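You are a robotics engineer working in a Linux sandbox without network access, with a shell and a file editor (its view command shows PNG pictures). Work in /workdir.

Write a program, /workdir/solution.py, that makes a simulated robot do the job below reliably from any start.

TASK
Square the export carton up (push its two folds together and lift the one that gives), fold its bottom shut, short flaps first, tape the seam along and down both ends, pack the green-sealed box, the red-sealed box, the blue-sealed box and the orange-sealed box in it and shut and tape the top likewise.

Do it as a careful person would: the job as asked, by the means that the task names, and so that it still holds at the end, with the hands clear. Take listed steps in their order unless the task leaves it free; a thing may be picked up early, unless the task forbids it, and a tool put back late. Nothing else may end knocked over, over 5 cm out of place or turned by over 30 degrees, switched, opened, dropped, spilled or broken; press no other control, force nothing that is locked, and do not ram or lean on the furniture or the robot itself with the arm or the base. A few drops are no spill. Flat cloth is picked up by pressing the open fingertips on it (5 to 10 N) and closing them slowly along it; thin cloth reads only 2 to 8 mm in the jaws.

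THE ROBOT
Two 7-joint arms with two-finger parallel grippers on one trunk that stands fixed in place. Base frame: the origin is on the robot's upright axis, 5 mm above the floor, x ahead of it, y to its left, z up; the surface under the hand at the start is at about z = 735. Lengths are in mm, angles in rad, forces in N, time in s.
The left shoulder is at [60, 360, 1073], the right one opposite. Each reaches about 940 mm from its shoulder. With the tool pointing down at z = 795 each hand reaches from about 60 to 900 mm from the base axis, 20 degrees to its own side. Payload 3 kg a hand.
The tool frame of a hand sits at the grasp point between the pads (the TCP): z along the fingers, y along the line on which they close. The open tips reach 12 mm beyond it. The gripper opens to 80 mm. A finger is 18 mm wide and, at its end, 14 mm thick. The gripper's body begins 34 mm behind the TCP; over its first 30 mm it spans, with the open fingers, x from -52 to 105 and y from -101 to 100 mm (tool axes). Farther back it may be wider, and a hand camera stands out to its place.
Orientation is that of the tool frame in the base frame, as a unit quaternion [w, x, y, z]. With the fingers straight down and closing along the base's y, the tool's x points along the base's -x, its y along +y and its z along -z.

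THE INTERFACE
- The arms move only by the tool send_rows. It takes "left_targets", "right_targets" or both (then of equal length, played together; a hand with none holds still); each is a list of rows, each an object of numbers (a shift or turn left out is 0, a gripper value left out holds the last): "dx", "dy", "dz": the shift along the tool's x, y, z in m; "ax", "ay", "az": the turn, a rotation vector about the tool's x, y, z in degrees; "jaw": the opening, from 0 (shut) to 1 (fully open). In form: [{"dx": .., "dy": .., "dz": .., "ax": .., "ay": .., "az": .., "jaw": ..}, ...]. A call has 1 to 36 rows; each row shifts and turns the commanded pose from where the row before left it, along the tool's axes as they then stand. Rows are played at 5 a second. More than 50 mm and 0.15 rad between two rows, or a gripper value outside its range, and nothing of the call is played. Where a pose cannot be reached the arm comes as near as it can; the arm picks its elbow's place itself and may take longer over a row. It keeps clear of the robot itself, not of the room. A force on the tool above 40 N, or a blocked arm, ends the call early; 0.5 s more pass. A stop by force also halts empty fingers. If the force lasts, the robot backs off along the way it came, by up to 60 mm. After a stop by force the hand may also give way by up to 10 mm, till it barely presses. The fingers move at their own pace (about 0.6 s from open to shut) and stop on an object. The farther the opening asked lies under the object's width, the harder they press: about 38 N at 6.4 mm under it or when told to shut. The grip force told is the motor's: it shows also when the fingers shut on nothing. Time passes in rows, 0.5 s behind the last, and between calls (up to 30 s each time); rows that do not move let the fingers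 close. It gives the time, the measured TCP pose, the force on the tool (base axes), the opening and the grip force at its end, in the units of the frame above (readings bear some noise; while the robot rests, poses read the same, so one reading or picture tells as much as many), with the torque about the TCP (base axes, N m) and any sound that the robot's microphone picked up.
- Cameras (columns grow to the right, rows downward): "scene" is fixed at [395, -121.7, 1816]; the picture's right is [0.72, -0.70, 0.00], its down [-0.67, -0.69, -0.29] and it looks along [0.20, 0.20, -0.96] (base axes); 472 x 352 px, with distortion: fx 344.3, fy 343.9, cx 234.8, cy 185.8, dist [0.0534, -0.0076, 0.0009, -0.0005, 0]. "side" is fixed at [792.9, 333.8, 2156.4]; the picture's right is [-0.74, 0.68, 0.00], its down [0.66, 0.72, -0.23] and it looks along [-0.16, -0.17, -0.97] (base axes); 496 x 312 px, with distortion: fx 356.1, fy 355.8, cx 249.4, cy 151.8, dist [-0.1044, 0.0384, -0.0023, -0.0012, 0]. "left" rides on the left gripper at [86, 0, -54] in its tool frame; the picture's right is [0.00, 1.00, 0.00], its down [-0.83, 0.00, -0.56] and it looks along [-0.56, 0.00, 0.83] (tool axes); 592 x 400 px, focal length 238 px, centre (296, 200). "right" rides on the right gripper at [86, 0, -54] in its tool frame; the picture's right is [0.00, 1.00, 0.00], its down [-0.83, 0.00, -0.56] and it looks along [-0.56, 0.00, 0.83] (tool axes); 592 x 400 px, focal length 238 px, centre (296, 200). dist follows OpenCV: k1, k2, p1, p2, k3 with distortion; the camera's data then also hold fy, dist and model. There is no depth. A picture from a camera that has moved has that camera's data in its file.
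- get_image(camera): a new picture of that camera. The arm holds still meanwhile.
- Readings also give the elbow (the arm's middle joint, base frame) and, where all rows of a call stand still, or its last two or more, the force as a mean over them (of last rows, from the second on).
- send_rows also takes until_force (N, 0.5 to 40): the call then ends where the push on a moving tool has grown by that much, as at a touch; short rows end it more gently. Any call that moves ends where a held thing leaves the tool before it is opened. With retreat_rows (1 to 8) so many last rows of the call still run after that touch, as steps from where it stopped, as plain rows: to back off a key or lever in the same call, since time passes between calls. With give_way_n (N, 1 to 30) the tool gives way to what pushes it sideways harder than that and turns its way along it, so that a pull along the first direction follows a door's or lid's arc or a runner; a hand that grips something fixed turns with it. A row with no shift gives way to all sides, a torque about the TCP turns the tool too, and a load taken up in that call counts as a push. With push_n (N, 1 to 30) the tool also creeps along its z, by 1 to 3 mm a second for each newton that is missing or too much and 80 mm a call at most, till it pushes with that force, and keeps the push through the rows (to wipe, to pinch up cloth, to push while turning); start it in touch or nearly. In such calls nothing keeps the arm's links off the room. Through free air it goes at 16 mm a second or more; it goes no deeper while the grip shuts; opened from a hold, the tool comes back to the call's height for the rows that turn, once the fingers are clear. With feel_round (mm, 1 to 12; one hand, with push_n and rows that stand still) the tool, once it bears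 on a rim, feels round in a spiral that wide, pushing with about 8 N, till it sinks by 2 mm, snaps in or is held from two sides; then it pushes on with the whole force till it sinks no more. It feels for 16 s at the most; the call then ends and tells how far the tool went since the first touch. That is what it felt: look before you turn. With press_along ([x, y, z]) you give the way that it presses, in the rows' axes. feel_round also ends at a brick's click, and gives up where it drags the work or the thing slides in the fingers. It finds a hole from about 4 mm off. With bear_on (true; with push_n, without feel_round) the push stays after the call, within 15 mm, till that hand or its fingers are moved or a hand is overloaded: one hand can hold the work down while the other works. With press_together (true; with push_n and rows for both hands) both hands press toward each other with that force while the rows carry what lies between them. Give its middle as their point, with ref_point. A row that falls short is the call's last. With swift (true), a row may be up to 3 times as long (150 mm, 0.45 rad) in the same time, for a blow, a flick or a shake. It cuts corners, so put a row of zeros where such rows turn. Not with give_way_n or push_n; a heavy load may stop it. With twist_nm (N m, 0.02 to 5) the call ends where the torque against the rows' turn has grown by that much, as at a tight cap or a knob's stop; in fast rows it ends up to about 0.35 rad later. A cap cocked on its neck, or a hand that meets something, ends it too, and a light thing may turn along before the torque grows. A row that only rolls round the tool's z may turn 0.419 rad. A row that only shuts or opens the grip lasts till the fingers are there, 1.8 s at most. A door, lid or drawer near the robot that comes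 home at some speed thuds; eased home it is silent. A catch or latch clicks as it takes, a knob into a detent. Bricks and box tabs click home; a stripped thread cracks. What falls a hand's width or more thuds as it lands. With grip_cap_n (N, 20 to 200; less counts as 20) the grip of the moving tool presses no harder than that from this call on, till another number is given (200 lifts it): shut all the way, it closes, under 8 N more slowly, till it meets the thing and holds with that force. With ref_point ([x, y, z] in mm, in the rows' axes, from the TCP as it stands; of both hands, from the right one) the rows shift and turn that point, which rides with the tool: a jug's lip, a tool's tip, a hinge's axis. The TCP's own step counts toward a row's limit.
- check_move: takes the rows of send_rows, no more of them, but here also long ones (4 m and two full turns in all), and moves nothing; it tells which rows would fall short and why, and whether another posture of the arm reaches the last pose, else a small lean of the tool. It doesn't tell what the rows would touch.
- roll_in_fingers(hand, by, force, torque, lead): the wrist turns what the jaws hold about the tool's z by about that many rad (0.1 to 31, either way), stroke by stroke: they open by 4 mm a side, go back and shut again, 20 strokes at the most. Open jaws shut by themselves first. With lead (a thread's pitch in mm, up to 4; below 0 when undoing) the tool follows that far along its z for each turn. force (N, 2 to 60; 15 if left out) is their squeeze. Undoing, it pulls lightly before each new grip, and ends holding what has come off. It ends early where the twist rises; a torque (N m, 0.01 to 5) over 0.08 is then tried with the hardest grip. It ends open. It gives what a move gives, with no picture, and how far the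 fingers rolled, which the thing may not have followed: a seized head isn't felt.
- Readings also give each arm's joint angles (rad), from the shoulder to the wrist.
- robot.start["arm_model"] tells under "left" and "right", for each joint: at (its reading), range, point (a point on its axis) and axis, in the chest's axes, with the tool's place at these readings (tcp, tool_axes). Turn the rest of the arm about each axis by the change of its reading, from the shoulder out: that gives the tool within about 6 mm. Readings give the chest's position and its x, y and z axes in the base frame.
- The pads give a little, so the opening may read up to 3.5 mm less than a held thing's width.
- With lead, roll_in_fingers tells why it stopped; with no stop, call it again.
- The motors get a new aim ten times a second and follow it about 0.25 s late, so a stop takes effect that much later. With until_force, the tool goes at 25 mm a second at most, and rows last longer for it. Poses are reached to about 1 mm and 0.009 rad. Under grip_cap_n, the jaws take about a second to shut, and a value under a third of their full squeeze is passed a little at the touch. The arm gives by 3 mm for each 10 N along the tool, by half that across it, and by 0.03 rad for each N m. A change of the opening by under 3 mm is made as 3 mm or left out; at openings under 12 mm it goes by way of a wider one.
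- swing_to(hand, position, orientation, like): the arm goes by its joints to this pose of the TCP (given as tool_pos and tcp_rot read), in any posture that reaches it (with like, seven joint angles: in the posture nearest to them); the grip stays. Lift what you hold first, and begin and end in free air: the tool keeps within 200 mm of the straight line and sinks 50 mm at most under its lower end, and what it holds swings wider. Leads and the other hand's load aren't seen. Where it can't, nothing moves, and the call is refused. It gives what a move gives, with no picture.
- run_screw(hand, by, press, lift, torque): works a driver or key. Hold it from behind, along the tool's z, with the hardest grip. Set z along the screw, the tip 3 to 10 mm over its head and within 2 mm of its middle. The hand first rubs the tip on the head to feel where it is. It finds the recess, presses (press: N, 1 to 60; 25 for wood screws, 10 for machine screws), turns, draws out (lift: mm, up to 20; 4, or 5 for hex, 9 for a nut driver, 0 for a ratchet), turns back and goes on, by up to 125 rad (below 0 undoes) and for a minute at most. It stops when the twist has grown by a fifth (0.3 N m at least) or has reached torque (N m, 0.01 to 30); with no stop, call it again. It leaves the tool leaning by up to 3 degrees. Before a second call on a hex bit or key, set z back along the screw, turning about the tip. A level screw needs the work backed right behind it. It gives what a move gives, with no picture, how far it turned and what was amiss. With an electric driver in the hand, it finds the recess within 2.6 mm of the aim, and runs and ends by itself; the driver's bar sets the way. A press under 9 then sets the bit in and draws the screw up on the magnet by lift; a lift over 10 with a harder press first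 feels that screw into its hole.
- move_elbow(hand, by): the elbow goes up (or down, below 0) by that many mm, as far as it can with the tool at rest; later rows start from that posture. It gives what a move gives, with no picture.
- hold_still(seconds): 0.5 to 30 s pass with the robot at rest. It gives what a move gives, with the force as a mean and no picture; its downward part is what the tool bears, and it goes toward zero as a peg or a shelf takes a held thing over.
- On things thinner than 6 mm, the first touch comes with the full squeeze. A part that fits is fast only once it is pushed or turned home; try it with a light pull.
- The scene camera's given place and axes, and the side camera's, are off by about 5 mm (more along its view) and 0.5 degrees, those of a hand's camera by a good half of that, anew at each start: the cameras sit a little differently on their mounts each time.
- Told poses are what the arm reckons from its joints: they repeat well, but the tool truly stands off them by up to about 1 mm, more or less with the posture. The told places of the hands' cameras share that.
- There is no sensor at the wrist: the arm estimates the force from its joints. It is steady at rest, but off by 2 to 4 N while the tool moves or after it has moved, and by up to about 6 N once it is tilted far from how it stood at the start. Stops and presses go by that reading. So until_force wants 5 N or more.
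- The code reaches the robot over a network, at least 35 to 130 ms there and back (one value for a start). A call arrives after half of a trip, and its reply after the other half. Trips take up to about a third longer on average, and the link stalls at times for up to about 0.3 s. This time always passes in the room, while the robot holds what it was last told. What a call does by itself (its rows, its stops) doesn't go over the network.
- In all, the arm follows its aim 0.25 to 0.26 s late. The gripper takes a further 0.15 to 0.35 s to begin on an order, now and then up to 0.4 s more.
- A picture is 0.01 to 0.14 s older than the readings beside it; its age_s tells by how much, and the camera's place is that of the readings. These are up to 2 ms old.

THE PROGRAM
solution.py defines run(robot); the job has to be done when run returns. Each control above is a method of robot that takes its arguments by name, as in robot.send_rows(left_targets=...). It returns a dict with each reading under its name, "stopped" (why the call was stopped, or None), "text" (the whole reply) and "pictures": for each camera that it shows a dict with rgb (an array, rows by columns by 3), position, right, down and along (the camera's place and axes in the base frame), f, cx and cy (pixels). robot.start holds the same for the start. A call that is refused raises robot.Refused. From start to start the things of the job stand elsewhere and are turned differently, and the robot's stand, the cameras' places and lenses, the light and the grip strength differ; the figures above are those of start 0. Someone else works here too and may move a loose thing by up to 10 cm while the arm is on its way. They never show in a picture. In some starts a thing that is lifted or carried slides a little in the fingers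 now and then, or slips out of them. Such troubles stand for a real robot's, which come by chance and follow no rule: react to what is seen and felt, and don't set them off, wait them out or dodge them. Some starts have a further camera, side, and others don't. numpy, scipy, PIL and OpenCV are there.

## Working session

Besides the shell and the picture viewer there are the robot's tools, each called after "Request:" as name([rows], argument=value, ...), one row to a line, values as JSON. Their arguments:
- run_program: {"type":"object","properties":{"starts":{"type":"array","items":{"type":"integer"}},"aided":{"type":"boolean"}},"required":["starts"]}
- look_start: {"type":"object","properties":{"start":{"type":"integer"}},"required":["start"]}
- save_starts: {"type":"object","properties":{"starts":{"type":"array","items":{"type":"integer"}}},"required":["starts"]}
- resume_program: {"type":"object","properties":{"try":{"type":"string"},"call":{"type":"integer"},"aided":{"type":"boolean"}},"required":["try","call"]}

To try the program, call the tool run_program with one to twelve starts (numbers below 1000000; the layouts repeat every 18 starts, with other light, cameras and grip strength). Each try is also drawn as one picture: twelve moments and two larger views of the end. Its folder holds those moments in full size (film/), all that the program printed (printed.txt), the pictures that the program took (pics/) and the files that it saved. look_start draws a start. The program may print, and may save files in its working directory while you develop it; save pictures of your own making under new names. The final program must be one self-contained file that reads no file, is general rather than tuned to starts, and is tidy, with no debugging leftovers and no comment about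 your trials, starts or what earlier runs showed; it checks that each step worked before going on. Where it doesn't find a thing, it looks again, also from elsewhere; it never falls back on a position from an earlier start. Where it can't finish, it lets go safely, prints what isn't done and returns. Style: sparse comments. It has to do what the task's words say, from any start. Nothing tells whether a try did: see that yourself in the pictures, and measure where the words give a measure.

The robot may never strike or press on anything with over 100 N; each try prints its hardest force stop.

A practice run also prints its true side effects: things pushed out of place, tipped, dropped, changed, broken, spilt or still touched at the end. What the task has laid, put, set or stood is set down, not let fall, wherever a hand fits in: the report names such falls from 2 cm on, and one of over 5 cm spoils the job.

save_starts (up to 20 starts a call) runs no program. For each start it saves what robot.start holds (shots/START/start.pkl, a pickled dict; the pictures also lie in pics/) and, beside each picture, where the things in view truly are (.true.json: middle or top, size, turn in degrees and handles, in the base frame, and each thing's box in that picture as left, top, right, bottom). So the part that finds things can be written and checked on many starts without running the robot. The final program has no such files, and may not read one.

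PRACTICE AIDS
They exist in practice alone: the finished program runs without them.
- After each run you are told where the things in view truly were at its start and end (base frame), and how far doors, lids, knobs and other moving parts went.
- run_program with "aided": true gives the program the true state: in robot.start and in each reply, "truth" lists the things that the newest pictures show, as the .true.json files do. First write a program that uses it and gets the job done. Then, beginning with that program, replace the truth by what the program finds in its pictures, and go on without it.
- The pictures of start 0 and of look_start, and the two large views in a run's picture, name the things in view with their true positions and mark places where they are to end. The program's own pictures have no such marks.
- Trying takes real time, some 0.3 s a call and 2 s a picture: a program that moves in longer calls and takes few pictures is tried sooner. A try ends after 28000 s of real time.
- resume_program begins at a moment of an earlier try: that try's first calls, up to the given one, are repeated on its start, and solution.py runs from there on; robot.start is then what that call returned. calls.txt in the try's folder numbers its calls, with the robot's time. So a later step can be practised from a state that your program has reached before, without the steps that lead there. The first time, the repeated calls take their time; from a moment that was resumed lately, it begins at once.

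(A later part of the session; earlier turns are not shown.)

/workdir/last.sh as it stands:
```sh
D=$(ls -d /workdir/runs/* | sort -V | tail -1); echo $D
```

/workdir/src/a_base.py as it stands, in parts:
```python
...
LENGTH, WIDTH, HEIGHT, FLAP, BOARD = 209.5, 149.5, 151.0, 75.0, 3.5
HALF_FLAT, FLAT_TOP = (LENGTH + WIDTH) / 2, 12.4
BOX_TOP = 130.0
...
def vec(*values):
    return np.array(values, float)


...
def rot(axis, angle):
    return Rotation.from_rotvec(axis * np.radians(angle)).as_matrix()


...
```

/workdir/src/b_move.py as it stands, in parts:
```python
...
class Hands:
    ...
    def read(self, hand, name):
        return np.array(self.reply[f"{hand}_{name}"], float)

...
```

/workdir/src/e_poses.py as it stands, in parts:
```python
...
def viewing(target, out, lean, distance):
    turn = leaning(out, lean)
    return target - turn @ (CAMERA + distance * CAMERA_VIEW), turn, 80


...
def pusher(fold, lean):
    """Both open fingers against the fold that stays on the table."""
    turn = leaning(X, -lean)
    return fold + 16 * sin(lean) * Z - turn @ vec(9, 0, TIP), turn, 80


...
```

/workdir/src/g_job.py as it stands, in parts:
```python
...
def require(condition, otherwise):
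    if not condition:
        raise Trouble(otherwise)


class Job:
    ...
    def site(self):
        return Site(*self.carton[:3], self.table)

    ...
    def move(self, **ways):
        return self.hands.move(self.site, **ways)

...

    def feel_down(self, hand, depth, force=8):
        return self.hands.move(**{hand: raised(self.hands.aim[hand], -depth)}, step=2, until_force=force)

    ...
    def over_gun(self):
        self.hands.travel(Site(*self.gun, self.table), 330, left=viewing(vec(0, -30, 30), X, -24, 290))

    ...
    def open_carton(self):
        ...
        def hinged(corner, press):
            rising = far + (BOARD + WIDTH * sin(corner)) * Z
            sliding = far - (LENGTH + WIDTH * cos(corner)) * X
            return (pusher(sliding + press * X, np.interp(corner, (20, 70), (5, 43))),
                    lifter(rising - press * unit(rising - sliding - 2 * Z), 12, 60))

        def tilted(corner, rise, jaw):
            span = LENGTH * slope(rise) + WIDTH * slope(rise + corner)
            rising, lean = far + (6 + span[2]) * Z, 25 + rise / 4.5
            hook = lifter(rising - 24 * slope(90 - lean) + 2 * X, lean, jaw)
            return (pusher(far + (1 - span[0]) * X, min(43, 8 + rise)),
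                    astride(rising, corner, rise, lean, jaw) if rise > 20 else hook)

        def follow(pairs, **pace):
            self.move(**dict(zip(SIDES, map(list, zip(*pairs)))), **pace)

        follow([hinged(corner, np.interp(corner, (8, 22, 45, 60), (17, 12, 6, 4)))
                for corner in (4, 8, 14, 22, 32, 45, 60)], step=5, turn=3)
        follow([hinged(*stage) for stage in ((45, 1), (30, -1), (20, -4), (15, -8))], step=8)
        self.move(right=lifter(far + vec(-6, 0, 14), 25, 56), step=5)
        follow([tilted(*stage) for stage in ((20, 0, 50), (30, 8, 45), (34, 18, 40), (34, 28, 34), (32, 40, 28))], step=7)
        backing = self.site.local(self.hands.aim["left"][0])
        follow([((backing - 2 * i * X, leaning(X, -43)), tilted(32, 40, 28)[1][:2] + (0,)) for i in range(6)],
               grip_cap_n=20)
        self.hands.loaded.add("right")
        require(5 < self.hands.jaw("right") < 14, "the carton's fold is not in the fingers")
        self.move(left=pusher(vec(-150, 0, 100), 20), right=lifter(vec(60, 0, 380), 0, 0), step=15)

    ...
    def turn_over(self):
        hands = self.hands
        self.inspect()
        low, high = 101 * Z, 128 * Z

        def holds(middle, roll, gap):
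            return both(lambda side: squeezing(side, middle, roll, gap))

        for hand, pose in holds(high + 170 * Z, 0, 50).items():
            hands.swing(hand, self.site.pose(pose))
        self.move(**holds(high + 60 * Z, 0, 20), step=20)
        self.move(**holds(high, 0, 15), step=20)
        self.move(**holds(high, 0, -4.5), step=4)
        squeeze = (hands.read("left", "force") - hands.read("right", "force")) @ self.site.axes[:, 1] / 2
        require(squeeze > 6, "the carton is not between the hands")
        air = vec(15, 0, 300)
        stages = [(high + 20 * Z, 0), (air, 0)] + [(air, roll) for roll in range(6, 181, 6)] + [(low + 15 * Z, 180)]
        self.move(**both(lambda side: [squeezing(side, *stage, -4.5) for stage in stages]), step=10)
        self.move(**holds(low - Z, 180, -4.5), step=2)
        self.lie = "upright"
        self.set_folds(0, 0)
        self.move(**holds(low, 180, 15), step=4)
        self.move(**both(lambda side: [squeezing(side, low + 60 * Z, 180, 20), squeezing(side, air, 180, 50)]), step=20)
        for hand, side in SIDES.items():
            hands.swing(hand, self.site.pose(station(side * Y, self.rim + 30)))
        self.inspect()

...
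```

```bash
cd /workdir && cat src/e_poses.py src/f_room.py
```

```text
# ---------------------------------------------------------------- hand poses, each in its thing's frame

def leaning(out, lean):
    """Fingers down, with the wrist leant and the camera turned towards out."""
    return frame(-Z * cos(lean) - out * sin(lean), out)


def viewing(target, out, lean, distance):
    turn = leaning(out, lean)
    return target - turn @ (CAMERA + distance * CAMERA_VIEW), turn, 80


def slope(angle):
    return vec(cos(angle), 0, sin(angle))


def pusher(fold, lean):
    """Both open fingers against the fold that stays on the table."""
    turn = leaning(X, -lean)
    return fold + 16 * sin(lean) * Z - turn @ vec(9, 0, TIP), turn, 80


def lifter(point, lean, jaw):
    """Jaws astride the fold that rises, the outer fingertip at the point."""
    turn = frame(-slope(90 - lean), Y)
    return point - turn @ vec(0, jaw / 2, TIP), turn, jaw


def astride(fold, corner, rise, lean, jaw):
    """One fingertip on each of the two walls that meet in the fold; the long one rises by rise."""
    short, long = -slope(corner + rise), -slope(rise)
    short_face, long_face = BOARD * slope(corner + rise - 90), BOARD * slope(rise + 90)
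    depth = np.linalg.lstsq(np.c_[short, -long], jaw * slope(-lean) - short_face + long_face, rcond=None)[0][0]
    return lifter(fold + depth * short + short_face, lean, jaw)


def tipping(edge, angle):
    """Pinching the upper flap of a sleeve that lies along y and is tipped up about its far lower edge."""
    turn = rot(-X, angle)
    return edge + turn @ vec(0, -276, LENGTH + 1.5 * BOARD), turn @ frame(Y, X)


def station(out, rim):
    return out * 150 + (rim + 160) * Z, leaning(out, 12), 80


def on_flap(hinge, out, fold, radius, lean, inside=False, back=0):
    turn = leaning(out, lean)
    face, up = out * cos(fold) + Z * sin(fold), Z * cos(fold) - out * sin(fold)
    if not inside and fold < -lean:
        return hinge + FLAP * up + BOARD * face + turn @ vec(9 + back, 0, FLAP - radius - TIP), turn, 60
    face, back = (-face, back) if inside else (face, back + BOARD)
    return hinge + radius * up + back * face + turn @ vec(9 * np.sign(face @ turn[:, 0]), 0, -TIP), turn, 60


def in_long_flap(rim, side, fold, back=0):
    return on_flap(vec(0, side * WIDTH / 2, rim), side * Y, fold, 62, np.interp(fold, (-40, 0), (20, 14)), True, back)


def on_long_flap(rim, side, fold, back=0):
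    radius = np.interp(fold, (-50, 0, 30, 90), (62, 52, 54, 42))
    lean = np.interp(fold, (-15, 0, 40, 90), (0, 5, 18, 25))
    return on_flap(vec(-20 * side, side * WIDTH / 2, rim), side * Y, fold, radius, lean, back=back)


def on_short_flap(rim, side, fold, back=0):
    radius, lean = np.interp(fold, (50, 135, 165), (60, 40, 32)), np.interp(fold, (20, 100, 150), (6, 22, 12))
    return on_flap(vec(-side * LENGTH / 2, 0, rim - BOARD), -side * X, fold, radius, lean, back=back)


def holding_down(point, bearing, lean):
    turn = leaning(rot(Z, bearing) @ X, lean)
    return point - turn @ vec(9, 0, TIP), turn, 80


def squeezing(side, middle, roll, gap):
    """The left hand lies level and rolls the carton; the right one is its pivot."""
    wall = WIDTH / 2 + BOARD + gap
    if side < 0:
        turn = leaning(-Y, 45)
        return middle - wall * Y - turn @ vec(-9, 0, TIP), turn, 0
    camera, dip = rot(Y, roll) @ -Z, -6 * cos(roll)
    turn = frame(-Y * cos(dip) - camera * sin(dip), camera)
    return middle + (wall + abs(9 * sin(dip))) * Y - turn @ (TIP * Z), turn, 60


def on_gun():
    return GUN_GRIP, leaning(X, -16)


def rolling(roller, steep):
    """Holding the gun upright over the seam, its roller at the given point and its handle rising by steep."""
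    gun = frame(Y, -slope(steep))
    return roller + gun @ (GUN_GRIP - GUN_ROLLER), gun @ on_gun()[1]


# ---------------------------------------------------------------- choosing places to work

HAND_BALLS = np.r_[grid((0,), (-45, 45), (-5,), (15,)), grid((0,), (-75, -38, 0, 38, 75), (-60, -78), (27,)),
                   [[-38, 0, -55, 20], [88, 0, -60, 21], [0, 0, -135, 48], [0, 0, -215, 70]]]
GUN_PARTS = ((-154, -30, 0), (-20, -5, 46)), ((-25, -46, 0), (92, 65, 58)), ((80, -63, 0), (154, 10, 58))
STAND_PART = (-97, -120, 0), (97, 120, BOX_TOP)


def hand_balls(poses):
    return np.concatenate([np.c_[pose[0] + HAND_BALLS[:, :3] @ pose[1].T, HAND_BALLS[:, 3]] for pose in poses])


def slab_balls(half_length, half_width, height):
    return grid(np.linspace(-half_length, half_length, 13), np.linspace(-half_width, half_width, 11), (height,), (0,))


FLAT_BALLS = slab_balls(HALF_FLAT, HEIGHT / 2 + FLAP, 8)


class Room:
    """The table's front edge, the wall at its left and what stands on it."""

    def __init__(self, shots, table, carton, gun, stand):
        self.table = table
        self.blocks = [(gun, *part) for part in GUN_PARTS] + [(stand, *STAND_PART)]
        self.corner = vec(150, -600)
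        cells = grid(np.arange(150, 1150, 10), np.arange(-600, 1000, 10), (table,)).reshape(100, 160, 3)
        known = [carton] + [site.world(block(vec(*low) - 15, vec(*high) + 15)) for site, low, high in self.blocks]
        bare, other = np.zeros((2, 100, 160), bool)
        for shot in shots:
            view = shot.open.copy()
            for faces in known:
                cv2.fillConvexPoly(view, cv2.convexHull(np.int32(shot.pixels(faces.reshape(-1, 3)))), 0)
            seen, warm = shot.at(view, cells) > 0.99, shot.at(cv2.blur(shot.warm, (5, 5)), cells)
            bare |= seen & (warm < -0.19)
            other |= seen & (warm > -0.1)
        bare = ndimage.binary_opening(bare, iterations=2)
        pieces = ndimage.label(bare | ~other)[0]
        top = cells[bare & (pieces == np.bincount(pieces[bare]).argmax())]
        sides = min((rot(Z, turn)[:, :2] * vec(-1, 1) for turn in range(-15, 16)),
                    key=lambda normals: ((top - vec(650, 100, 0)) @ normals).max(axis=0).sum())
        self.front, self.wall = ((normal, (top @ normal).max()) for normal in sides.T)
        other &= ~bare & (self.within(self.front, cells) > 40) & (self.within(self.wall, cells) > 40)
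        self.others = ndimage.distance_transform_edt(~ndimage.binary_opening(other, iterations=2)) * 10

    @staticmethod
    def within(border, points):
        return border[1] - points @ border[0]

    def clearance(self, balls, places):
        """The least gap round balls (x, y, z, radius) that are set down at each place (x, y, heading)."""
        turns = Rotation.from_rotvec(np.radians(places[:, 2:]) * Z).as_matrix()
        points = balls[:, :3] @ turns.transpose(0, 2, 1) + (places * FLAT + self.table * Z)[:, None]
        cell = np.clip(np.int32(np.round((points[..., :2] - self.corner) / 10)), 0, np.array(self.others.shape) - 1)
        gaps = [self.within(self.wall, points) + 10, self.others[cell[..., 0], cell[..., 1]] + 0.25 * balls[:, 2]]
        for site, low, high in self.blocks:
            outside = np.maximum(low - site.local(points), site.local(points) - high)
            gaps.append(np.linalg.norm(np.maximum(outside, 0), axis=-1)
                        + np.minimum(outside[..., :2].max(axis=-1), 0) * (outside[..., 2] <= 0))
        return (np.min(gaps, axis=0) - balls[:, 3]).min(axis=1)


def best_place(room, models, places, balls, poses, worth):
    """The place that leaves most room round the hands and at the joints' limits."""
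    balls = np.r_[balls, hand_balls(poses["left"] + poses["right"])]
    worth = worth - 30 * np.exp(-room.clearance(balls, places) / 8)
    best, best_worth = places[0], -np.inf
    for i in np.argsort(-worth)[:120]:
        if worth[i] <= best_worth:
            break
        site = Site(*places[i], room.table)
        spare = min(models[hand].posture(site.pose(pose))[1] for hand in SIDES for pose in poses[hand])
        if worth[i] - 30 * np.exp(-spare / 5) > best_worth:
            best, best_worth = places[i], worth[i] - 30 * np.exp(-spare / 5)
    return best


def opening_place(room, models, here):
    places = np.r_[[here], grid(np.arange(440, 660, 20), np.arange(0, 300, 20), (here[2], -138, -125, -110))]
    places = places[(room.within(room.front, places * FLAT) > 140) & (abs(places[:, 2] + 114) < 31)]
    poses = {"left": [pusher(-HALF_FLAT * X, 5), pusher(-100 * X, 40), pusher(-150 * X + 100 * Z, 20)],
             "right": [lifter(vec(HALF_FLAT + 10, 0, 8), 12, 60), lifter(vec(HALF_FLAT, 0, 14), 25, 56),
                       lifter(vec(HALF_FLAT, 0, 280), 34, 28)]}
    change = abs(places - here)
    effort = np.linalg.norm(change, axis=1) / 150 + 3 * change.any(axis=1) + 2 * (change[:, 2] > 0)
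    return best_place(room, models, places, FLAT_BALLS, poses, -effort)


def slide_via(room, here, goal):
    """Where to slide the flat carton, unturned, so that both legs of its way to the goal are clear."""
    vias = np.r_[[here, (*goal[:2], here[2])], here + grid(range(-180, 61, 30), range(-120, 121, 30), (0,))]
    ways = np.concatenate([np.linspace(here, vias, 8), np.linspace(vias, goal, 8)])
    gaps = room.clearance(FLAT_BALLS, ways.reshape(-1, 3)).reshape(16, -1)
    cost = np.exp(-gaps / 8).sum(axis=0) + np.linalg.norm(np.diff(ways, axis=0), axis=2).sum(axis=0) / 300
    if goal[2] != here[2]:
        cost += np.exp((75 - gaps[8]) / 25) / 3
    cost[2:] += 0.3
    return vias[cost.argmin()]


def dragging_hands(room, here, goal):
    """One fingertip on the carton's middle to shift it, or two on its flaps to turn it as well."""
    if goal[2] == here[2]:
        return {"left": (TIP * Z, leaning(rot(Z, 150 - here[2]) @ X, 0), 0)}
    way = np.linspace(here, goal, 5)
    choices = []
    for spots in itertools.permutations(grid((-125, -70, 70, 125), (-110, 110), (TIP,)), 2):
        across = spots[0] - spots[1]
        apart = min((rot(Z, place[2]) @ across)[1] for place in way)
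        poses = {hand: (spot, leaning(side * unit(across), 4), 0) for (hand, side), spot in zip(SIDES.items(), spots)}
        gap = room.clearance(hand_balls(poses.values()), way).min()
        choices.append((min(apart, 230) + 6 * min(gap, 20) - Site(*here).world(spots[1])[0] / 10, poses))
    return max(choices, key=lambda choice: choice[0])[1]


def squaring_place(room, models, work):
    places = grid(np.arange(410, 560, 15), np.arange(0, 260, 15), (work[2] - 155,))
    places = places[room.within(room.front, places * FLAT) > 50]
    poses = {"left": [tipping(vec(-75, 149 - back, 0), 0) for back in (0, 50)],
             "right": [lifter(vec(15, 0, 350), 0, 30), lifter(vec(15, 0, 145), 0, 30)]}
    balls = np.r_[slab_balls(170, 155, 60), slab_balls(160, 155, 10)]
    return best_place(room, models, places, balls, poses, -np.linalg.norm((places - work + 60 * X)[:, :2], axis=1) / 100)


def work_place(room, models):
    places = grid(np.arange(450, 561, 15), np.arange(40, 261, 20), np.arange(-32, -11, 4))
    places = places[room.within(room.front, places * FLAT) > 135]
    poses = both(lambda side: [squeezing(side, 128 * Z, 0, 20), squeezing(side, 101 * Z, 180, 20),
                               raised(on_short_flap(RIM_OVER, side, 0, 15), 45),
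                               on_short_flap(RIM_UPRIGHT, side, 0, 15), in_long_flap(RIM_UPRIGHT, side, -90)])
    poses["left"] += [rolling(vec(115, 0, rim - 68), 42) for rim in (RIM_OVER, RIM_UPRIGHT)]
    poses["left"].append(Site(turn=-155).pose(tipping(-106 * Y, 36)))
    poses["right"].append(holding_down(vec(0, -62, RIM_OVER), -90, 45))
    return best_place(room, models, places, slab_balls(110, 80, 10), poses, 0)
```

```bash
cd /workdir && cat src/c_see.py src/d_find.py src/z_dev.py build.py lg.sh
```

```text
# ---------------------------------------------------------------- seeing

COLOUR_BLEED = 0.8


class Eye:
    """What has been learnt about one hand camera: its colour cast and how it sits on its mount."""

    def __init__(self):
        self.gain = None
        self.mount = np.zeros(6)


class Shot:
    """A hand camera's picture, white-balanced on the blue table."""

    def __init__(self, picture, eye, hand):
        self.eye = eye
        self.place = vec(*picture["position"])
        self.axes = np.c_[picture["right"], picture["down"], picture["along"]]
        self.focal, self.middle = picture["f"], vec(picture["cx"], picture["cy"]) - 0.5
        rgb = cv2.GaussianBlur(np.asarray(picture["rgb"], np.float32), (0, 0), 0.7) + 8
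        if eye.gain is None:
            ratio = rgb[..., 0] / rgb[..., 2]
            table = np.median(rgb[ratio < np.percentile(ratio, 40)], axis=0)
            eye.gain = np.float32(vec(0.85, 1.0, 1.14) * table[1] / table)
        self.rgb = rgb * eye.gain
        red, green, blue = np.log(self.rgb).transpose(2, 0, 1)
        self.warm, self.green, self.light = red - blue, green - (red + blue) / 2, green
        self.masks = {"brown": np.clip((self.warm + 0.3) / 0.7, 0, 1), "red": np.clip(self.green / -0.33, 0, 1)}
        self.open = np.zeros(rgb.shape[:2], np.float32)
        self.open[2:-14, 2:-2] = 1
        position, turn, jaw = hand
        finger = np.r_[grid((-12, 11), (-3, 17), (-8, 13)), grid((-14, 14), (2, 31), (-36,))] + Y * jaw / 2
        for side in (1, -1):
            corners = self.pixels(position + finger * vec(1, side, 1) @ turn.T)
            cv2.fillConvexPoly(self.open, cv2.convexHull(np.int32(corners)), 0)

    def pixels(self, points, mount=None):
        mount = self.eye.mount if mount is None else mount
        seen = (points - self.place) @ self.axes - mount[:3]
        seen = seen @ Rotation.from_rotvec(np.radians(mount[3:])).as_matrix()
        return seen[..., :2] / np.maximum(seen[..., 2:], 1) * self.focal + self.middle

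    def at(self, image, points):
        return sample(image, self.pixels(points))


def sample(image, pixels):
    return ndimage.map_coordinates(image, [pixels[..., 1], pixels[..., 0]], order=1)


def block(low, high):
    corners = grid(*zip(low, high))
    return corners[[[0, 1, 3, 2], [4, 5, 7, 6], [0, 1, 5, 4], [2, 3, 7, 6], [0, 2, 6, 4], [1, 3, 7, 5]]]


def carton_faces(corner, flaps):
    """Both faces of all panels; x along the long walls, y to the top. Flaps: bottom, then top; long first."""
    slant = WIDTH * vec(cos(corner), 0, sin(corner))
    folds = np.array([0 * X, LENGTH * X, LENGTH * X + slant, slant]) - (LENGTH * X + slant) / 2
    faces = []
    for i in range(4):
        a, b = folds[i], folds[(i + 1) % 4]
        along = unit(b - a)
        out = vec(along[2], 0, -along[0])
        a, b = a + out * BOARD / 2, b + out * BOARD / 2
        hinge = HEIGHT / 2 - BOARD * (i % 2)
        panels = [(a - Y * hinge, b - Y * hinge, 2 * hinge * Y, out)]
        for end, fold in ((-Y, flaps[i]), (Y, flaps[4 + i])):
            panels.append((a + end * hinge + along * BOARD, b + end * hinge - along * BOARD,
                           FLAP * (end * cos(fold) - out * sin(fold)), out * cos(fold) + end * sin(fold)))
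        for p, q, span, normal in panels:
            faces += [np.array([p, q, q + span, p + span]) + normal * BOARD * half for half in (0.5, -0.5)]
    return np.array(faces)


def rim_points(faces):
    steps = np.linspace(0.08, 0.92, 7)[:, None]
    edges = np.roll(faces, -1, axis=1) - faces
    return faces[:, :, None] + edges[:, :, None] * steps


def outline(shot, faces):
    """Which rim points of the faces lie on their silhouette, and the outward normals there."""
    points = rim_points(faces)
    rays = faces - shot.place - shot.axes @ shot.eye.mount[:3]
    planes = np.cross(rays, np.roll(rays, -1, axis=1))
    planes *= -np.sign(np.einsum("fek,fk->fe", planes, rays.mean(axis=1)))[..., None]
    planes /= np.linalg.norm(planes, axis=-1, keepdims=True) + 1e-9
    sight = points - (faces - rays)[0, 0]
    beside = sight / np.linalg.norm(sight, axis=-1, keepdims=True) + planes[:, :, None] * 0.001
    covered = (np.einsum("abck,fek->abcfe", beside, planes) < 0).all(axis=-1).any(axis=-1)
    normals = (planes @ shot.axes)[..., :2]
    normals /= np.linalg.norm(normals, axis=-1, keepdims=True) + 1e-9
    keep = ~covered & (sight @ shot.axes[:, 2] > 20)
    return keep, np.broadcast_to(normals[:, :, None], points.shape[:3] + (2,))[keep]


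def search(shots, colour, model, guess, reach, turns, step=12):
    """The shift and turn of the guess (x, y, heading, ...) whose silhouette best frames the colour."""
    steps = np.arange(-(reach // step), reach // step + 1) * step
    shifts = grid(steps, steps, (0,))
    masks = [cv2.GaussianBlur(np.float32(shot.masks[colour] > 0.7) * shot.open, (0, 0), 3) for shot in shots]
    found = []
    for turn in turns:
        state = vec(*guess)
        state[2] += turn
        faces, score = model(state), 0
        for shot, mask in zip(shots, masks):
            keep, normals = outline(shot, faces)
            pixels = shot.pixels(rim_points(faces)[keep][::2] + shifts[:, None])
            inside, outside = (sample(mask, pixels + normals[::2] * by) for by in (-4, 6))
            score = score + (inside - outside).mean(axis=1)
        state[:2] += shifts[score.argmax(), :2]
        found.append((score.max(), state))
    return max(found, key=lambda entry: entry[0])[1]


def find_edges(shot, colour, faces, reach):
    keep, normals = outline(shot, faces)
    pixels = shot.pixels(rim_points(faces)[keep])
    offsets = np.arange(-reach - 3, reach + 3.1, 0.25)
    profile = sample(shot.masks[colour], pixels[:, None] + normals[:, None] * offsets[:, None])
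    drop = (profile[:, 8:-16] - profile[:, 16:-8]) * (profile[:, :-24] > 0.7) * (profile[:, 24:] < 0.62)
    edges = pixels + normals * (offsets[12 + drop.argmax(axis=1), None] - COLOUR_BLEED)
    visible = sample(shot.open, pixels) > 0.99
    good = visible & (drop.max(axis=1) > 0.15) & (sample(shot.open, edges + 2 * normals) > 0.99)
    keep[keep] = good
    return keep, normals[good], edges[good], visible.sum()


def fit(shots, colour, model, guess, spread, eyes=()):
    """Lay the model's silhouette on the colour's edges. Gives its state and the share of it that matches.

    The mounts of the given eyes are fitted along with it and returned behind the state.
    """
    count = len(guess)
    prior = np.r_[guess, np.zeros(6 * len(eyes))]
    spread = np.r_[spread, [2, 2, 3, 0.25, 0.25, 0.25] * len(eyes)]
    state, free = prior.copy(), np.flatnonzero(spread)

    def misses(values, edges):
        points = rim_points(model(values[:count]))
        mounts = dict(zip(eyes, values[count:].reshape(-1, 6)))
        return np.concatenate([((shot.pixels(points[keep], mounts.get(shot.eye)) - found) * normals).sum(axis=1)
                               for shot, (keep, normals, found, _) in zip(shots, edges)])

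    for reach in (14, 10, 7, 5, 5, 5):
        edges = [find_edges(shot, colour, model(state[:count]), reach) for shot in shots]
        miss = misses(state, edges)
        if len(miss) < 12:
            return state, 0.0
        slopes = np.array([misses(state + np.eye(len(state))[i] * 0.02, edges) - miss for i in free]).T / 0.02
        change = np.zeros(len(free))
        for scale in np.geomspace(reach / 2, reach / 7, 4):
            weighted = slopes.T * 0.5 / (1 + ((miss + slopes @ change) / scale) ** 2)
            change = -np.linalg.solve(weighted @ slopes + np.diag(spread[free] ** -2.0),
                                      weighted @ miss + (state - prior)[free] / spread[free] ** 2)
        state[free] += change
    return state, (abs(misses(state, edges)) < 1.5).sum() / sum(entry[3] for entry in edges)


def gun_faces():
    """The red parts of the tape gun: the hub of the roll and the handle."""
    ring = np.array([GUN_HUB + 35.7 * vec(cos(a), sin(a), 0) for a in range(0, 360, 30)])
    hub = [ring[[i, i + 1, 10 - i, 11 - i]] for i in range(5)]
    return np.concatenate([hub] + [block((x, -26.5, 14), (x + 31, -8.7, 44)) for x in np.arange(-149.5, -30, 31)])


def slot_depth(shots, state):
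    """How dark the slots are that a flat carton in this state would show."""
    lines = grid(np.arange(-12, 13) + (WIDTH - LENGTH) / 2, np.r_[-140:-84:5, 85:141:5], (11,))
    lines = (lines @ rot(Z, state[2]).T + state[[0, 1, 3]]).reshape(25, 2, -1, 3)
    across = np.array([shot.at(shot.light, lines).mean(axis=2) for shot in shots])
    brown = np.array([shot.at(shot.masks["brown"] * shot.open, lines).mean(axis=(0, 2)) for shot in shots])
    return ((np.minimum(across[:, :-10], across[:, 10:]) - across[:, 5:-5]).max(axis=1) * (brown > 0.8)).sum()


def seal_mask(shot, seal):
    tint = {"green": shot.green / 0.4, "red": shot.green / -0.3, "blue": (shot.warm + 0.3) / -0.3,
            "orange": (shot.warm - 2 * abs(shot.green)) / 0.7}[seal]
    return np.clip(tint, 0, 1) * shot.open


def find_box(shots, seal, near, reach, headings=range(0, 180, 10)):
    """Middle of the box's top, its heading and how well it matches (0 to 1)."""
    spots = grid(np.arange(-77.5, 78, 5), np.arange(-17.5, 18, 5), (0,))
    top, middle = abs(spots[:, 1]) < 12, abs(spots[:, 0]) < 25
    spots[:, 1] *= 1.25
    tints = [seal_mask(shot, seal) for shot in shots]
    whites = [np.clip(1.3 - (abs(shot.warm) + abs(shot.green)) * 4, 0, 1) * shot.open for shot in shots]

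    def best(places, turns):
        found = []
        for turn in turns:
            points, score = places[:, None] + spots @ rot(Z, turn).T, 0
            for shot, tint, white in zip(shots, tints, whites):
                pixels = shot.pixels(points)
                ends, sides = pixels[:, top & ~middle], pixels[:, ~top & ~middle]
                contrast = sample(shot.light, ends).mean(axis=1) - sample(shot.light, sides).mean(axis=1)
                score = score + (sample(tint, pixels[:, top & middle]).mean(axis=1) * sample(white, ends).mean(axis=1)
                                 * np.tanh(np.maximum(contrast + 0.1, 0) * 2))
            found.append((places[score.argmax()], turn, score.max() / len(shots)))
        return max(found, key=lambda entry: entry[2])

    steps = np.arange(-reach, reach + 1, 6)
    places = near + grid(steps, steps, (0,))
    tinted = sum(shot.at(cv2.blur(tint, (5, 5)), places) for shot, tint in zip(shots, tints))
    place, turn, _ = best(places[np.argsort(-tinted)[:300]], headings)
    steps = np.arange(-5, 6, 2)
    return best(place + grid(steps, steps, (0,)), turn + steps)


def fit_box(shot, top, turn):
    ends = np.array([block((23 * side, -12.5, 0), (82.5 * side, 12.5, 0))[4] for side in (1, -1)])

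    def model(state):
        return Site(*state, top[2]).world(ends)

    guess, palest = vec(*top[:2], turn), shot.rgb.min(axis=2)
    shot.masks["white"] = np.clip(2 * palest / shot.at(palest, model(guess).mean(axis=1)).mean() - 1, 0, 1)
    state = fit([shot], "white", model, guess, (4, 4, 3))[0]
    return vec(*state[:2], top[2]), state[2]


def carton_model(lie, table):
    """State: x, y, heading, corner angle, height error and the eight flaps' folds."""
    def model(state):
        corner = state[3]
        axes, height = {"flat": (np.eye(3), BOARD + WIDTH / 2 * sin(corner)),
                        "lying": (rot(Y, corner - 180), BOARD + LENGTH / 2 * sin(corner)),
                        "over": (rot(X, -90), RIM_OVER - HEIGHT / 2),
                        "upright": (rot(X, 90), RIM_UPRIGHT - HEIGHT / 2)}[lie]
        return Site(*state[:3], table + height + state[4]).world(carton_faces(corner, state[5:]) @ axes.T)

    return model


# ---- DEV ONLY
import builtins, pickle, base64, zlib, sys, traceback
np.set_printoptions(precision=1,suppress=True,linewidth=250)
def print(*a):
    with open('log.txt','a') as f: builtins.print(*a,file=f)
I=lambda v:'['+' '.join(str(int(round(x))) for x in v)+']'
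class Spy:
    def __init__(s,r): s.r=r; s.start=r.start; s.Refused=r.Refused; s.n=CALL0; s.truth={}; s.pics=0
    def __getattr__(s,name):
        def f(**k):
            s.n+=1; r=getattr(s.r,name)(**k)
            if name=='get_image': s.pics+=1; s.truth.update({t['name'].replace('export carton ',''):t for t in r.get('truth',[])})
            else:
                s.truth={}
                fr=[x for x in traceback.extract_stack() if hasattr(Job,x.name) and x.name not in('move','close_in')]
                hs=[h for h in SIDES if h+'_targets' in k or k.get('hand')==h] or SIDES
                ex=[l[:200] for l in r['text'].split('\n') if l and not l.startswith(('time_s','left_','right_','chest','stops so','left joints allow','right joints allow'))]
                o=''
                for h in hs:
                    q=np.degrees(r[h+'_joint angles']); lim=np.degrees(np.array(s.start['arm_model'][h]['range']).T) if 'arm_model' in s.start else LIM
                    odd=abs(q[2])>20 or min((q-lim[0]).min(),(lim[1]-q).min())<3
                    o+=f" {h[0]} F{I(r[h+'_force'])} w{r[h+'_gripper_width']:.1f}"+(f" Q{I(q)}" if odd else '')
                    if h=='left' and fr and 'tape' in fr[-1].name and JOB.carton is not None: o+=f" T{r[h+'_torque']@JOB.site.axes[:,1]:.2f}"
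                th=[t for t in r.get('truth',[]) if t['name'].endswith('left wall')]
                print(f"  {s.n} {fr[-1].name if fr else ''}"+o,f"th{th[0]['now']:.0f}" if th and fr and fr[-1].name in('square_up','open_carton','follow') else '',*ex)
            return r
        return f
LIM=np.array([[-164,-99,-164,6,-164,-33,-209],[164,99,164,174,164,179,119]])
def true_carton(t):
    th=None
    for n in('left wall','right wall','back wall'):
        if n in t: th=t[n]['now'] if n!='back wall' else 180-t[n]['now']
    d=vec(WIDTH*cos(th),0,WIDTH*sin(th)); C=vec(LENGTH,0,0); M={'left wall':d,'back wall':C+d,'right wall':C}; n=vec(sin(th),0,-cos(th))*1.75
    for e,s in(('top',1),('bottom',-1)):
        M.update({f'front {e} flap':C/2+s*75.5*Y-1.75*Z,f'back {e} flap':C/2+d+s*75.5*Y+1.75*Z,f'left {e} flap':d/2+s*72*Y-n,f'right {e} flap':C+d/2+s*72*Y+n})
    a=np.array([M[n] for n in M if n in t]); q=np.array([t[n]['pivot'] for n in M if n in t]); R=Rotation.align_vectors(q-q.mean(0),a-a.mean(0))[0].as_matrix()
    return q.mean(0)-R@a.mean(0)+R@(C+d)/2,R,th
def spy_on():
    global fit
    _fit=fit
    def fit(*a,**k):
        r=_fit(*a,**k); fit.last=(a,r); return r
    def wrap_(name,tell):
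        old=getattr(Job,name)
        def new(self,*a,**k):
            try: return old(self,*a,**k)
            finally:
                try: print('*',name,f'p{self.hands.robot.pics} m{fit.last[1][1]:.2f}',*tell(self,self.hands.robot.truth,*a))
                except Exception as e: print('*',name,'?',repr(e))
        setattr(Job,name,new)
    def carton(self,t,*a):
        (shots,_,model,*_),(s,m)=fit.last; yield s[:5]; yield I(s[5:13])
        if m<.8:
            ims=[]
            for x in shots[:2]:
                im=np.uint8(np.clip(x.rgb-8,0,255)).copy()
                for p in x.pixels(rim_points(model(s[:13]))[outline(x,model(s[:13]))[0]]): cv2.circle(im,tuple(np.int32(np.clip(p+.5,-1e4,1e4)).tolist()),1,(255,0,0),-1)
                ims.append(im)
            cv2.imwrite(f'fit{self.hands.robot.pics}.png',np.hstack(ims)[...,::-1])
        if t:
            c,R,th=true_carton(t); yaw=heading(R[:,1])-90 if self.lie=='lying' else heading(R[:,0])
            yield 'err'; yield np.r_[(vec(*s[:2],0)-c*FLAT)@rot(Z,s[2])[:,:2],wrap(s[2]-yaw,180)]; yield f'th{th:.0f} z{c[2]-self.table:.1f}'
            yield ' '.join(f"{''.join(w[0] for w in n.split()[:2])}{v['now']:.0f}" for n,v in sorted(t.items()) if 'flap' in n and abs(v['now'])>2.5 and abs(v['now']-90)>1)
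    def gun(self,t,*a):
        yield self.gun; g=t.get('red tape gun')
        if g: yield 'err'; yield (self.gun-vec(*g['centre'][:2],g['yaw']))@rot(Z,g['yaw']); yield f"z{g['centre'][2]-self.table:.1f}"
    def box(self,t,shots,seal,*a):
        p,a=self.boxes[seal]; yield seal; yield I(np.r_[p,a]); g=t.get(seal+'-sealed box')
        if g: yield 'err'; yield (p-g['centre']-63*Z)@rot(Z,a)
    wrap_('see_carton',carton); wrap_('calibrate',carton); wrap_('see_gun',gun); wrap_('see_box',box)
def run(robot):
    global JOB
    spy_on(); robot=Spy(robot)
    if STATE:
        JOB=job=Job.__new__(Job); first,d=pickle.loads(zlib.decompress(base64.b64decode(STATE))); job.__dict__=unpack(d); job.hands.robot=robot; job.hands.reply=robot.start if 'left_force' in robot.start else job.hands.reply
    else: JOB=job=Job(robot); first=0
    for i,(name,step) in enumerate(job.steps()):
        if i<first: continue
        pickle.dump((robot.n,i,pack(job.__dict__)),open(f'state{i}.pkl','wb'))
        if i>LAST: break
        print('==',i,name,'call',robot.n,'t',job.hands.reply['time_s'],job.work if i==4 else '')
        try:
            if RETRY:
                if not job.attempt(name,step): print('FAILED',name); return
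            else: step()
        except Exception as e:
            print('FAILED',name,repr(e) if isinstance(e,Trouble) else traceback.format_exc())
            for c in('left','right','scene'): robot.get_image(camera=c)
            return
    print('DONE t',job.hands.reply['time_s'])
def pack(o):
    if isinstance(o,dict): return {k:pack(v) if k not in('robot','pictures','survey') else [] for k,v in o.items()}
    if isinstance(o,(list,tuple)): return type(o)(pack(v) for v in o)
    if type(o).__name__ in('Hands','Eye','Site','Room','ArmModel'): return {'__cls':type(o).__name__,**pack(o.__dict__)}
    return o
def unpack(o):
    if isinstance(o,dict):
        d={k:unpack(v) for k,v in o.items() if k!='__cls'}
        if '__cls' not in o: return d
        c=globals()[o['__cls']]; x=c.__new__(c); x.__dict__=d; return x
    if isinstance(o,(list,tuple)): return type(o)(unpack(v) for v in o)
    return o
# build.py [final] | [last=N] [from=RUNDIR:STEP] [retry]
import sys,glob,pickle,base64,zlib
a=dict((x.split('=')+[1])[:2] for x in sys.argv[1:])
s=''.join(open(f).read() for f in sorted(glob.glob('/workdir/src/[a-y]_*.py')))
if 'final' not in a:
    st,n='',0
    if 'from' in a:
        d,i=a['from'].split(':'); n,i,o=pickle.load(open(f'/workdir/runs/{d}/state{i}.pkl','rb')); st=base64.b64encode(zlib.compress(pickle.dumps((i,o)))).decode(); print('resume',d,'call',n)
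    s+=f"\nSTATE={st!r}\nCALL0={n}\nLAST={a.get('last',99)}\nRETRY={'retry' in a}\n"+open('/workdir/src/z_dev.py').read()
open('/workdir/solution.py','w').write(s.rstrip()+'\n'); compile(s,'solution.py','exec')
# lg.sh [NNN|-] [grep pattern]
cd /workdir; n=$(basename $(bash last.sh) | cut -d_ -f1); [ -n "$1" ] && [ "$1" != - ] && n=$1
for d in $(ls -d runs/${n}* | sort -V); do echo "#### $d"; grep -E "${2:-.}" $d/log.txt | cut -c1-${3:-220}; done
```

```bash
cd /workdir && bash lg.sh 052 | cut -c1-260 | tail -70; ls runs/052_start0 runs/052_start0/film
```

```text
#### runs/052_start0
== 0 find the carton call 0 t 0.0 
  1 overview l F[1 0 0] w80.0 r F[0 0 -1] w80.0 
  4 find_carton l F[1 0 2] w80.0 r F[1 -1 -3] w80.0 
  7 find_carton l F[0 0 1] w80.0 r F[0 -1 0] w80.0 Q[12 23 21 96 -9 62 -74] 
* calibrate p6 m0.98 [ 646.1  141.  -118.7    2.1   -4.9] [0 0 0 0 0 0 0 0] err [-0.   0.6  0.1] th2 z8.2 
  10 overview r F[0 0 -1] w80.0 
  11 press_on_carton l F[1 -1 0] w0.0 
* see_carton p8 m0.98 [ 646.   140.6 -118.8    2.1    0. ] [0 0 0 0 0 0 0 0] err [0.4 0.7 0. ] th2 z8.3 
  14 press_on_carton l F[0 0 1] w0.0 
  15 feel_down l F[0 0 1] w0.0  stopped in row 13 (left hand): the force on the tool changed by as much as was asked; the commanded pose now lies on the row's line, as far along as the tool got
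  16 overview l F[1 0 0] w79.5 
* calibrate p8 m0.99 [ 646.5  141.  -118.8    2.1    0. ] [0 0 0 0 0 0 0 0]
== 1 find the tape gun call 16 t 26.9 
  17 find_gun l F[-1 -2 1] w79.5 
* see_gun p9 m0.97 [667.6 493.    2.6] err [ 0.6  1.  -0.4] z28.3
  19 over_gun l F[0 1 2] w79.5 Q[20 13 -28 129 25 17 -206] 
* see_gun p10 m0.86 [666.1 491.3   2.8] err [-0.9 -0.7 -0.2] z28.3
  21 overview l F[2 0 1] w79.5 
== 2 find the boxes call 21 t 44.8 
  22 overview r F[-2 -1 -2] w80.0 
  24 view_from_above r F[0 0 -1] w80.0 
* see_box p12 m1.00 green [736 -183 866 87] err [-0.1 -0.2  0.7]
* see_box p12 m0.98 red [679 -178 866 87] err [-0.3 -0.6  0.7]
* see_box p12 m0.98 blue [620 -177 866 87] err [-0.4 -0.4  0.7]
* see_box p12 m0.95 orange [563 -173 866 87] err [-0.5 -0.5  0.7]
  26 overview r F[1 0 -3] w80.0 
== 3 choose a place to work call 26 t 50.7 
== 4 square the carton up call 26 t 50.7 [450.  60. -16.]
  27 overview l F[1 0 1] w79.5 r F[1 0 -2] w80.0 
* see_carton p14 m0.99 [ 646.7  140.7 -118.9    1.9    0. ] [0 0 0 0 0 0 0 0] err [-0.   1.3 -0.1] th2 z5.5 
  30 press_on_carton l F[0 -1 2] w0.0 
* see_carton p16 m0.98 [ 646.7  140.7 -118.8    2.     0. ] [0 0 0 0 0 0 0 0] err [-0.   1.2  0. ] th2 z5.6 
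  33 press_on_carton l F[1 0 0] w0.0 
  34 feel_down l F[1 0 2] w0.0  stopped in row 14 (left hand): the force on the tool changed by as much as was asked; the commanded pose now lies on the row's line, as far along as the tool got
  35 make_room l F[0 -4 8] w0.0 
  36 overview l F[2 -1 1] w79.6 r F[0 0 0] w80.0 
* see_carton p18 m0.99 [ 648.8  195.8 -120.4    1.8    0. ] [0 0 0 0 0 0 0 0] err [-0.1  0.8 -0. ] th2 z5.4 
  39 open_carton l F[1 -1 0] w79.6 r F[0 0 -1] w60.0 Q[14 23 27 109 -9 40 -105] th2
* see_carton p20 m0.99 [ 647.8  196.5 -120.4    2.1    0. ] [0 0 0 0 0 0 0 0] err [-0.1 -0.2 -0. ] th2 z5.6 
  42 open_carton l F[0 -1 0] w79.6 r F[3 -2 1] w60.0 th2
  43 open_carton l F[0 0 0] w79.6 r F[0 -1 0] w60.0 th2
  44 open_carton l F[16 28 2] w79.6 r F[-18 -29 0] w64.2 th2
  45 open_carton l F[4 5 0] w79.8 r F[-3 -8 4] w60.7 Q[17 32 23 109 -14 31 -102] th62
  46 open_carton l F[-1 0 0] w79.6 r F[1 -2 0] w59.6 th18
  47 open_carton r F[0 0 3] w55.5 th10
  48 open_carton l F[0 1 1] w79.4 r F[0 -1 -1] w28.4 Q[-12 21 52 125 -6 10 -111] th23
  49 open_carton l F[-2 -5 4] w79.6 r F[0 -1 0] w0.0 Q[-12 21 52 125 -6 10 -111] th23
FAILED square the carton up Trouble("the carton's fold is not in the fingers")
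runs/052_start0:
calls.txt
film
film.png
log.txt
pics
printed.txt
solution.py
state0.pkl
state1.pkl
state2.pkl
state3.pkl
state4.pkl

runs/052_start0/film:
00_0s.png
01_14s.png
02_19s.png
03_37s.png
04_45s.png
05_56s.png
06_61s.png
07_74s.png
08_81s.png
09_92s.png
10_100s.png
11_103s.png
```

View /workdir/runs/052_start0/film.png

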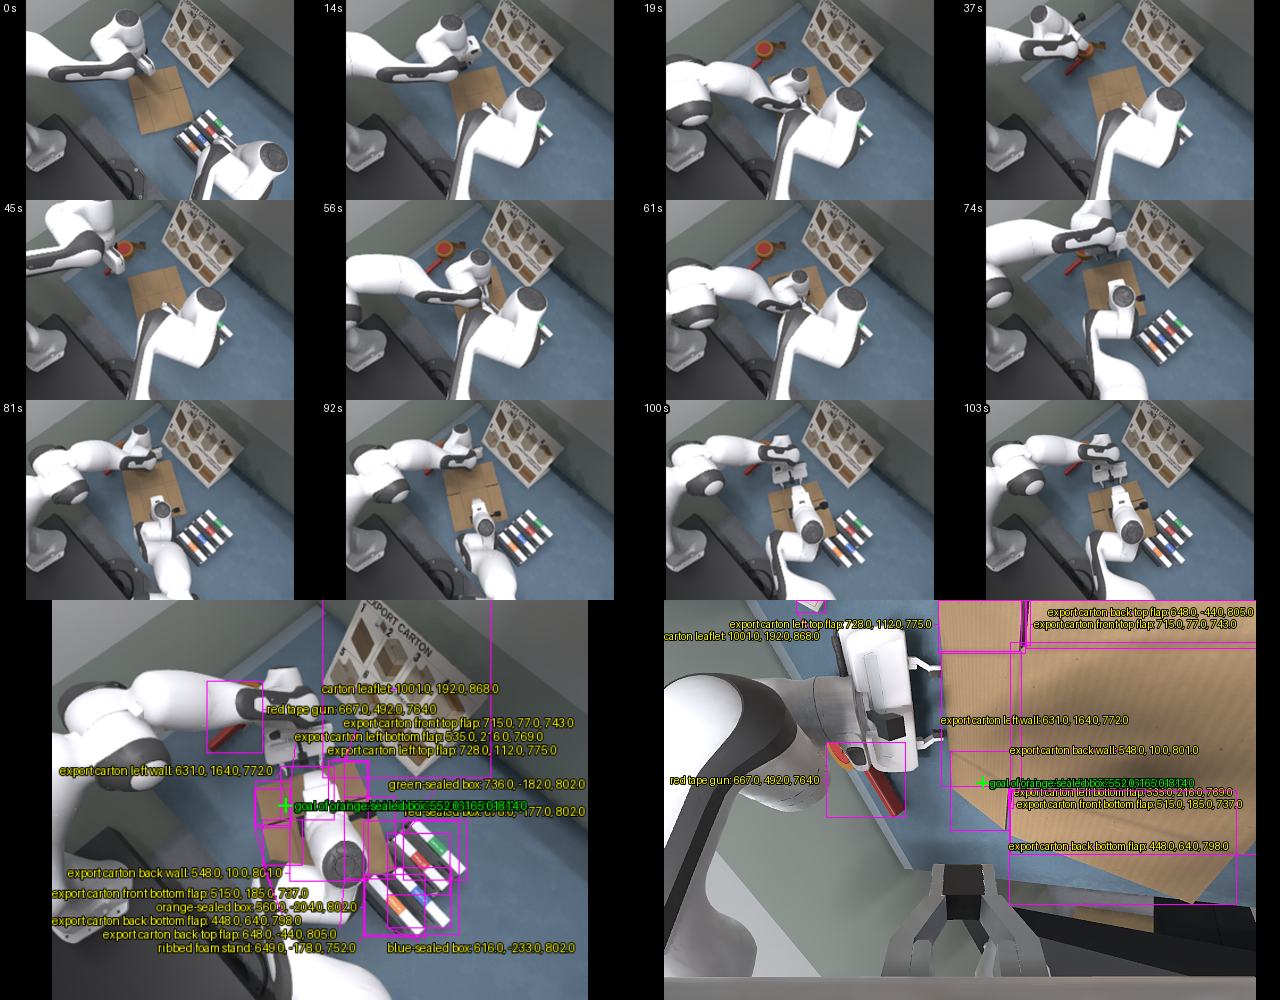

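```bash
cd /workdir && python3 - <<'E'
import re
p='src/g_job.py'; s=open(p).read()
s=s.replace("""        def tilted(corner, rise, jaw):""","""        def tilted(corner, rise, jaw, press=1):""")
s=s.replace("pusher(far + (1 - span[0]) * X, min(43, 8 + rise))","pusher(far + (press - span[0]) * X, min(43, 8 + rise))")
s=s.replace("""        follow([tilted(*stage) for stage in ((20, 0, 50), (30, 8, 45), (34, 18, 40), (34, 28, 34), (32, 40, 28))], step=7)
""","""        self.move(left=hinged(10, 16)[0], step=3)
        follow([tilted(22, 0, 50, 12)], step=5)
        require(self.squeeze() @ X < -4, "the fold slipped off the finger")
        follow([tilted(*stage) for stage in ((30, 8, 45, 4), (34, 18, 40), (34, 28, 34), (32, 40, 28))], step=7)
""")
s=s.replace("""    def feel_down(self""","""    def squeeze(self):
        return (self.hands.read("left", "force") - self.hands.read("right", "force")) @ self.site.axes / 2

    def feel_down(self""")
s=s.replace("""        squeeze = (hands.read("left", "force") - hands.read("right", "force")) @ self.site.axes[:, 1] / 2
        require(squeeze > 6,""","""        require(self.squeeze() @ Y > 6,""")
s=s.replace("viewing(vec(0, -30, 30), X, -24, 290)","viewing(vec(0, -30, 30), rot(Z, 15) @ X, -24, 290)")
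open(p,'w').write(s)
p='src/a_base.py'; s=open(p).read(); s=s.replace("/ 2, 12.4","/ 2, 13.1"); open(p,'w').write(s)
E
python3 build.py last=6 from=052_start0:4
```

```text
resume 052_start0 call 26
```

Request:
resume_program(try="052_start0", call=26, aided=true)

```text
start 0: the program ran to its end; ended at 184 s after 56 calls; force stops 0; side effects: none; picture: runs/053_start0/film.png
truly, at the start (base frame, mm): green-sealed box middle [736.0, -183.0, 802.0], turned 87.0 degrees; export carton inside top [621.0, 240.0, 813.0], turned -119.0 degrees; red-sealed box middle [678.0, -178.0, 802.0], turned 87.0 degrees; blue-sealed box middle [620.0, -177.0, 802.0], turned 87.0 degrees; orange-sealed box middle [562.0, -172.0, 802.0], turned 87.0 degrees; export carton left bottom flap middle [600.0, 286.0, 743.0], turned to 0.0 degrees (shut 90.0, open 0.0); export carton front bottom flap middle [582.0, 262.0, 737.0], turned to 0.0 degrees (shut 90.0, open 0.0); export carton left wall middle [696.0, 233.0, 743.0], turned to 2.0 degrees (shut 90.0, open 0.0); ribbed foam stand middle [649.0, -178.0, 752.0], turned 87.0 degrees; export carton back bottom flap middle [510.0, 131.0, 746.0], turned to 0.0 degrees (shut 90.0, open 0.0); export carton back wall middle [609.0, 76.0, 746.0], turned to 178.0 degrees (shut 90.0, open 0.0); export carton left top flap middle [793.0, 180.0, 743.0], turned to 0.0 degrees (shut 90.0, open 0.0); export carton front top flap middle [781.0, 152.0, 737.0], turned to 0.0 degrees (shut 90.0, open 0.0); export carton right bottom flap middle [499.0, 102.0, 739.0], turned to -0.0 degrees (shut 90.0, open 0.0); export carton right wall middle [595.0, 49.0, 739.0], turned to 2.0 degrees (shut 90.0, open 0.0); red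 tape gun middle [667.0, 492.0, 764.0], turned 3.0 degrees
truly, at the end (base frame, mm): export carton middle [418.0, 102.0, 844.0], turned 9.0 degrees; green-sealed box middle [736.0, -183.0, 802.0], turned 87.0 degrees; export carton inside top [483.0, 183.0, 838.0], turned 9.0 degrees; red-sealed box middle [678.0, -178.0, 802.0], turned 87.0 degrees; blue-sealed box middle [620.0, -177.0, 802.0], turned 87.0 degrees; orange-sealed box middle [562.0, -172.0, 802.0], turned 87.0 degrees; export carton right bottom flap middle [483.0, 224.0, 950.0], turned to 0.0 degrees (shut 90.0, open 0.0); export carton front bottom flap middle [400.0, 215.0, 844.0], turned to 0.3 degrees (shut 90.0, open 0.0); export carton back bottom flap middle [552.0, 239.0, 843.0], turned to 0.0 degrees (shut 90.0, open 0.0); export carton right wall middle [501.0, 116.0, 950.0], turned to 86.1 degrees (shut 90.0, open 0.0); export carton right top flap middle [518.0, 7.0, 950.0], turned to -0.0 degrees (shut 90.0, open 0.0); export carton back wall middle [570.0, 127.0, 843.0], turned to 93.9 degrees (shut 90.0, open 0.0); export carton left bottom flap middle [470.0, 222.0, 737.0], turned to 0.0 degrees (shut 90.0, open 0.0); export carton left wall middle [487.0, 113.0, 737.0], turned to 86.1 degrees (shut 90.0, open 0.0); export carton back top flap middle [588.0, 14.0, 843.0], turned to 0.0 degrees (shut 90.0, open 0.0); export carton front top flap middle [436.0, -10.0, 844.0], turned to 0.4 degrees (shut 90.0, open 0.0)
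truly, parts that move: export carton left bottom flap turns from 90 (shut) to 0 (open) degrees: 0 at the start, 0 to 0 on the way, 0 at the end; export carton front bottom flap turns from 90 (shut) to 0 (open) degrees: 0 at the start, 0 to 0.3 on the way, 0.3 at the end; export carton left wall turns from 90 (shut) to 0 (open) degrees: 2 at the start, 2 to 135 on the way, 86.1 at the end; export carton back bottom flap turns from 90 (shut) to 0 (open) degrees: 0 at the start, 0 to 0 on the way, 0 at the end; export carton back wall turns from 90 (shut) to 0 (open) degrees: 178 at the start, 45 to 178 on the way, 93.9 at the end; export carton left top flap turns from 90 (shut) to 0 (open) degrees: 0 at the start, 0 to 0 on the way, 0 at the end; export carton front top flap turns from 90 (shut) to 0 (open) degrees: 0 at the start, 0 to 0.8 on the way, 0.4 at the end; export carton right bottom flap turns from 90 (shut) to 0 (open) degrees: -0 at the start, -0 to -0 on the way, 0 at the end
```

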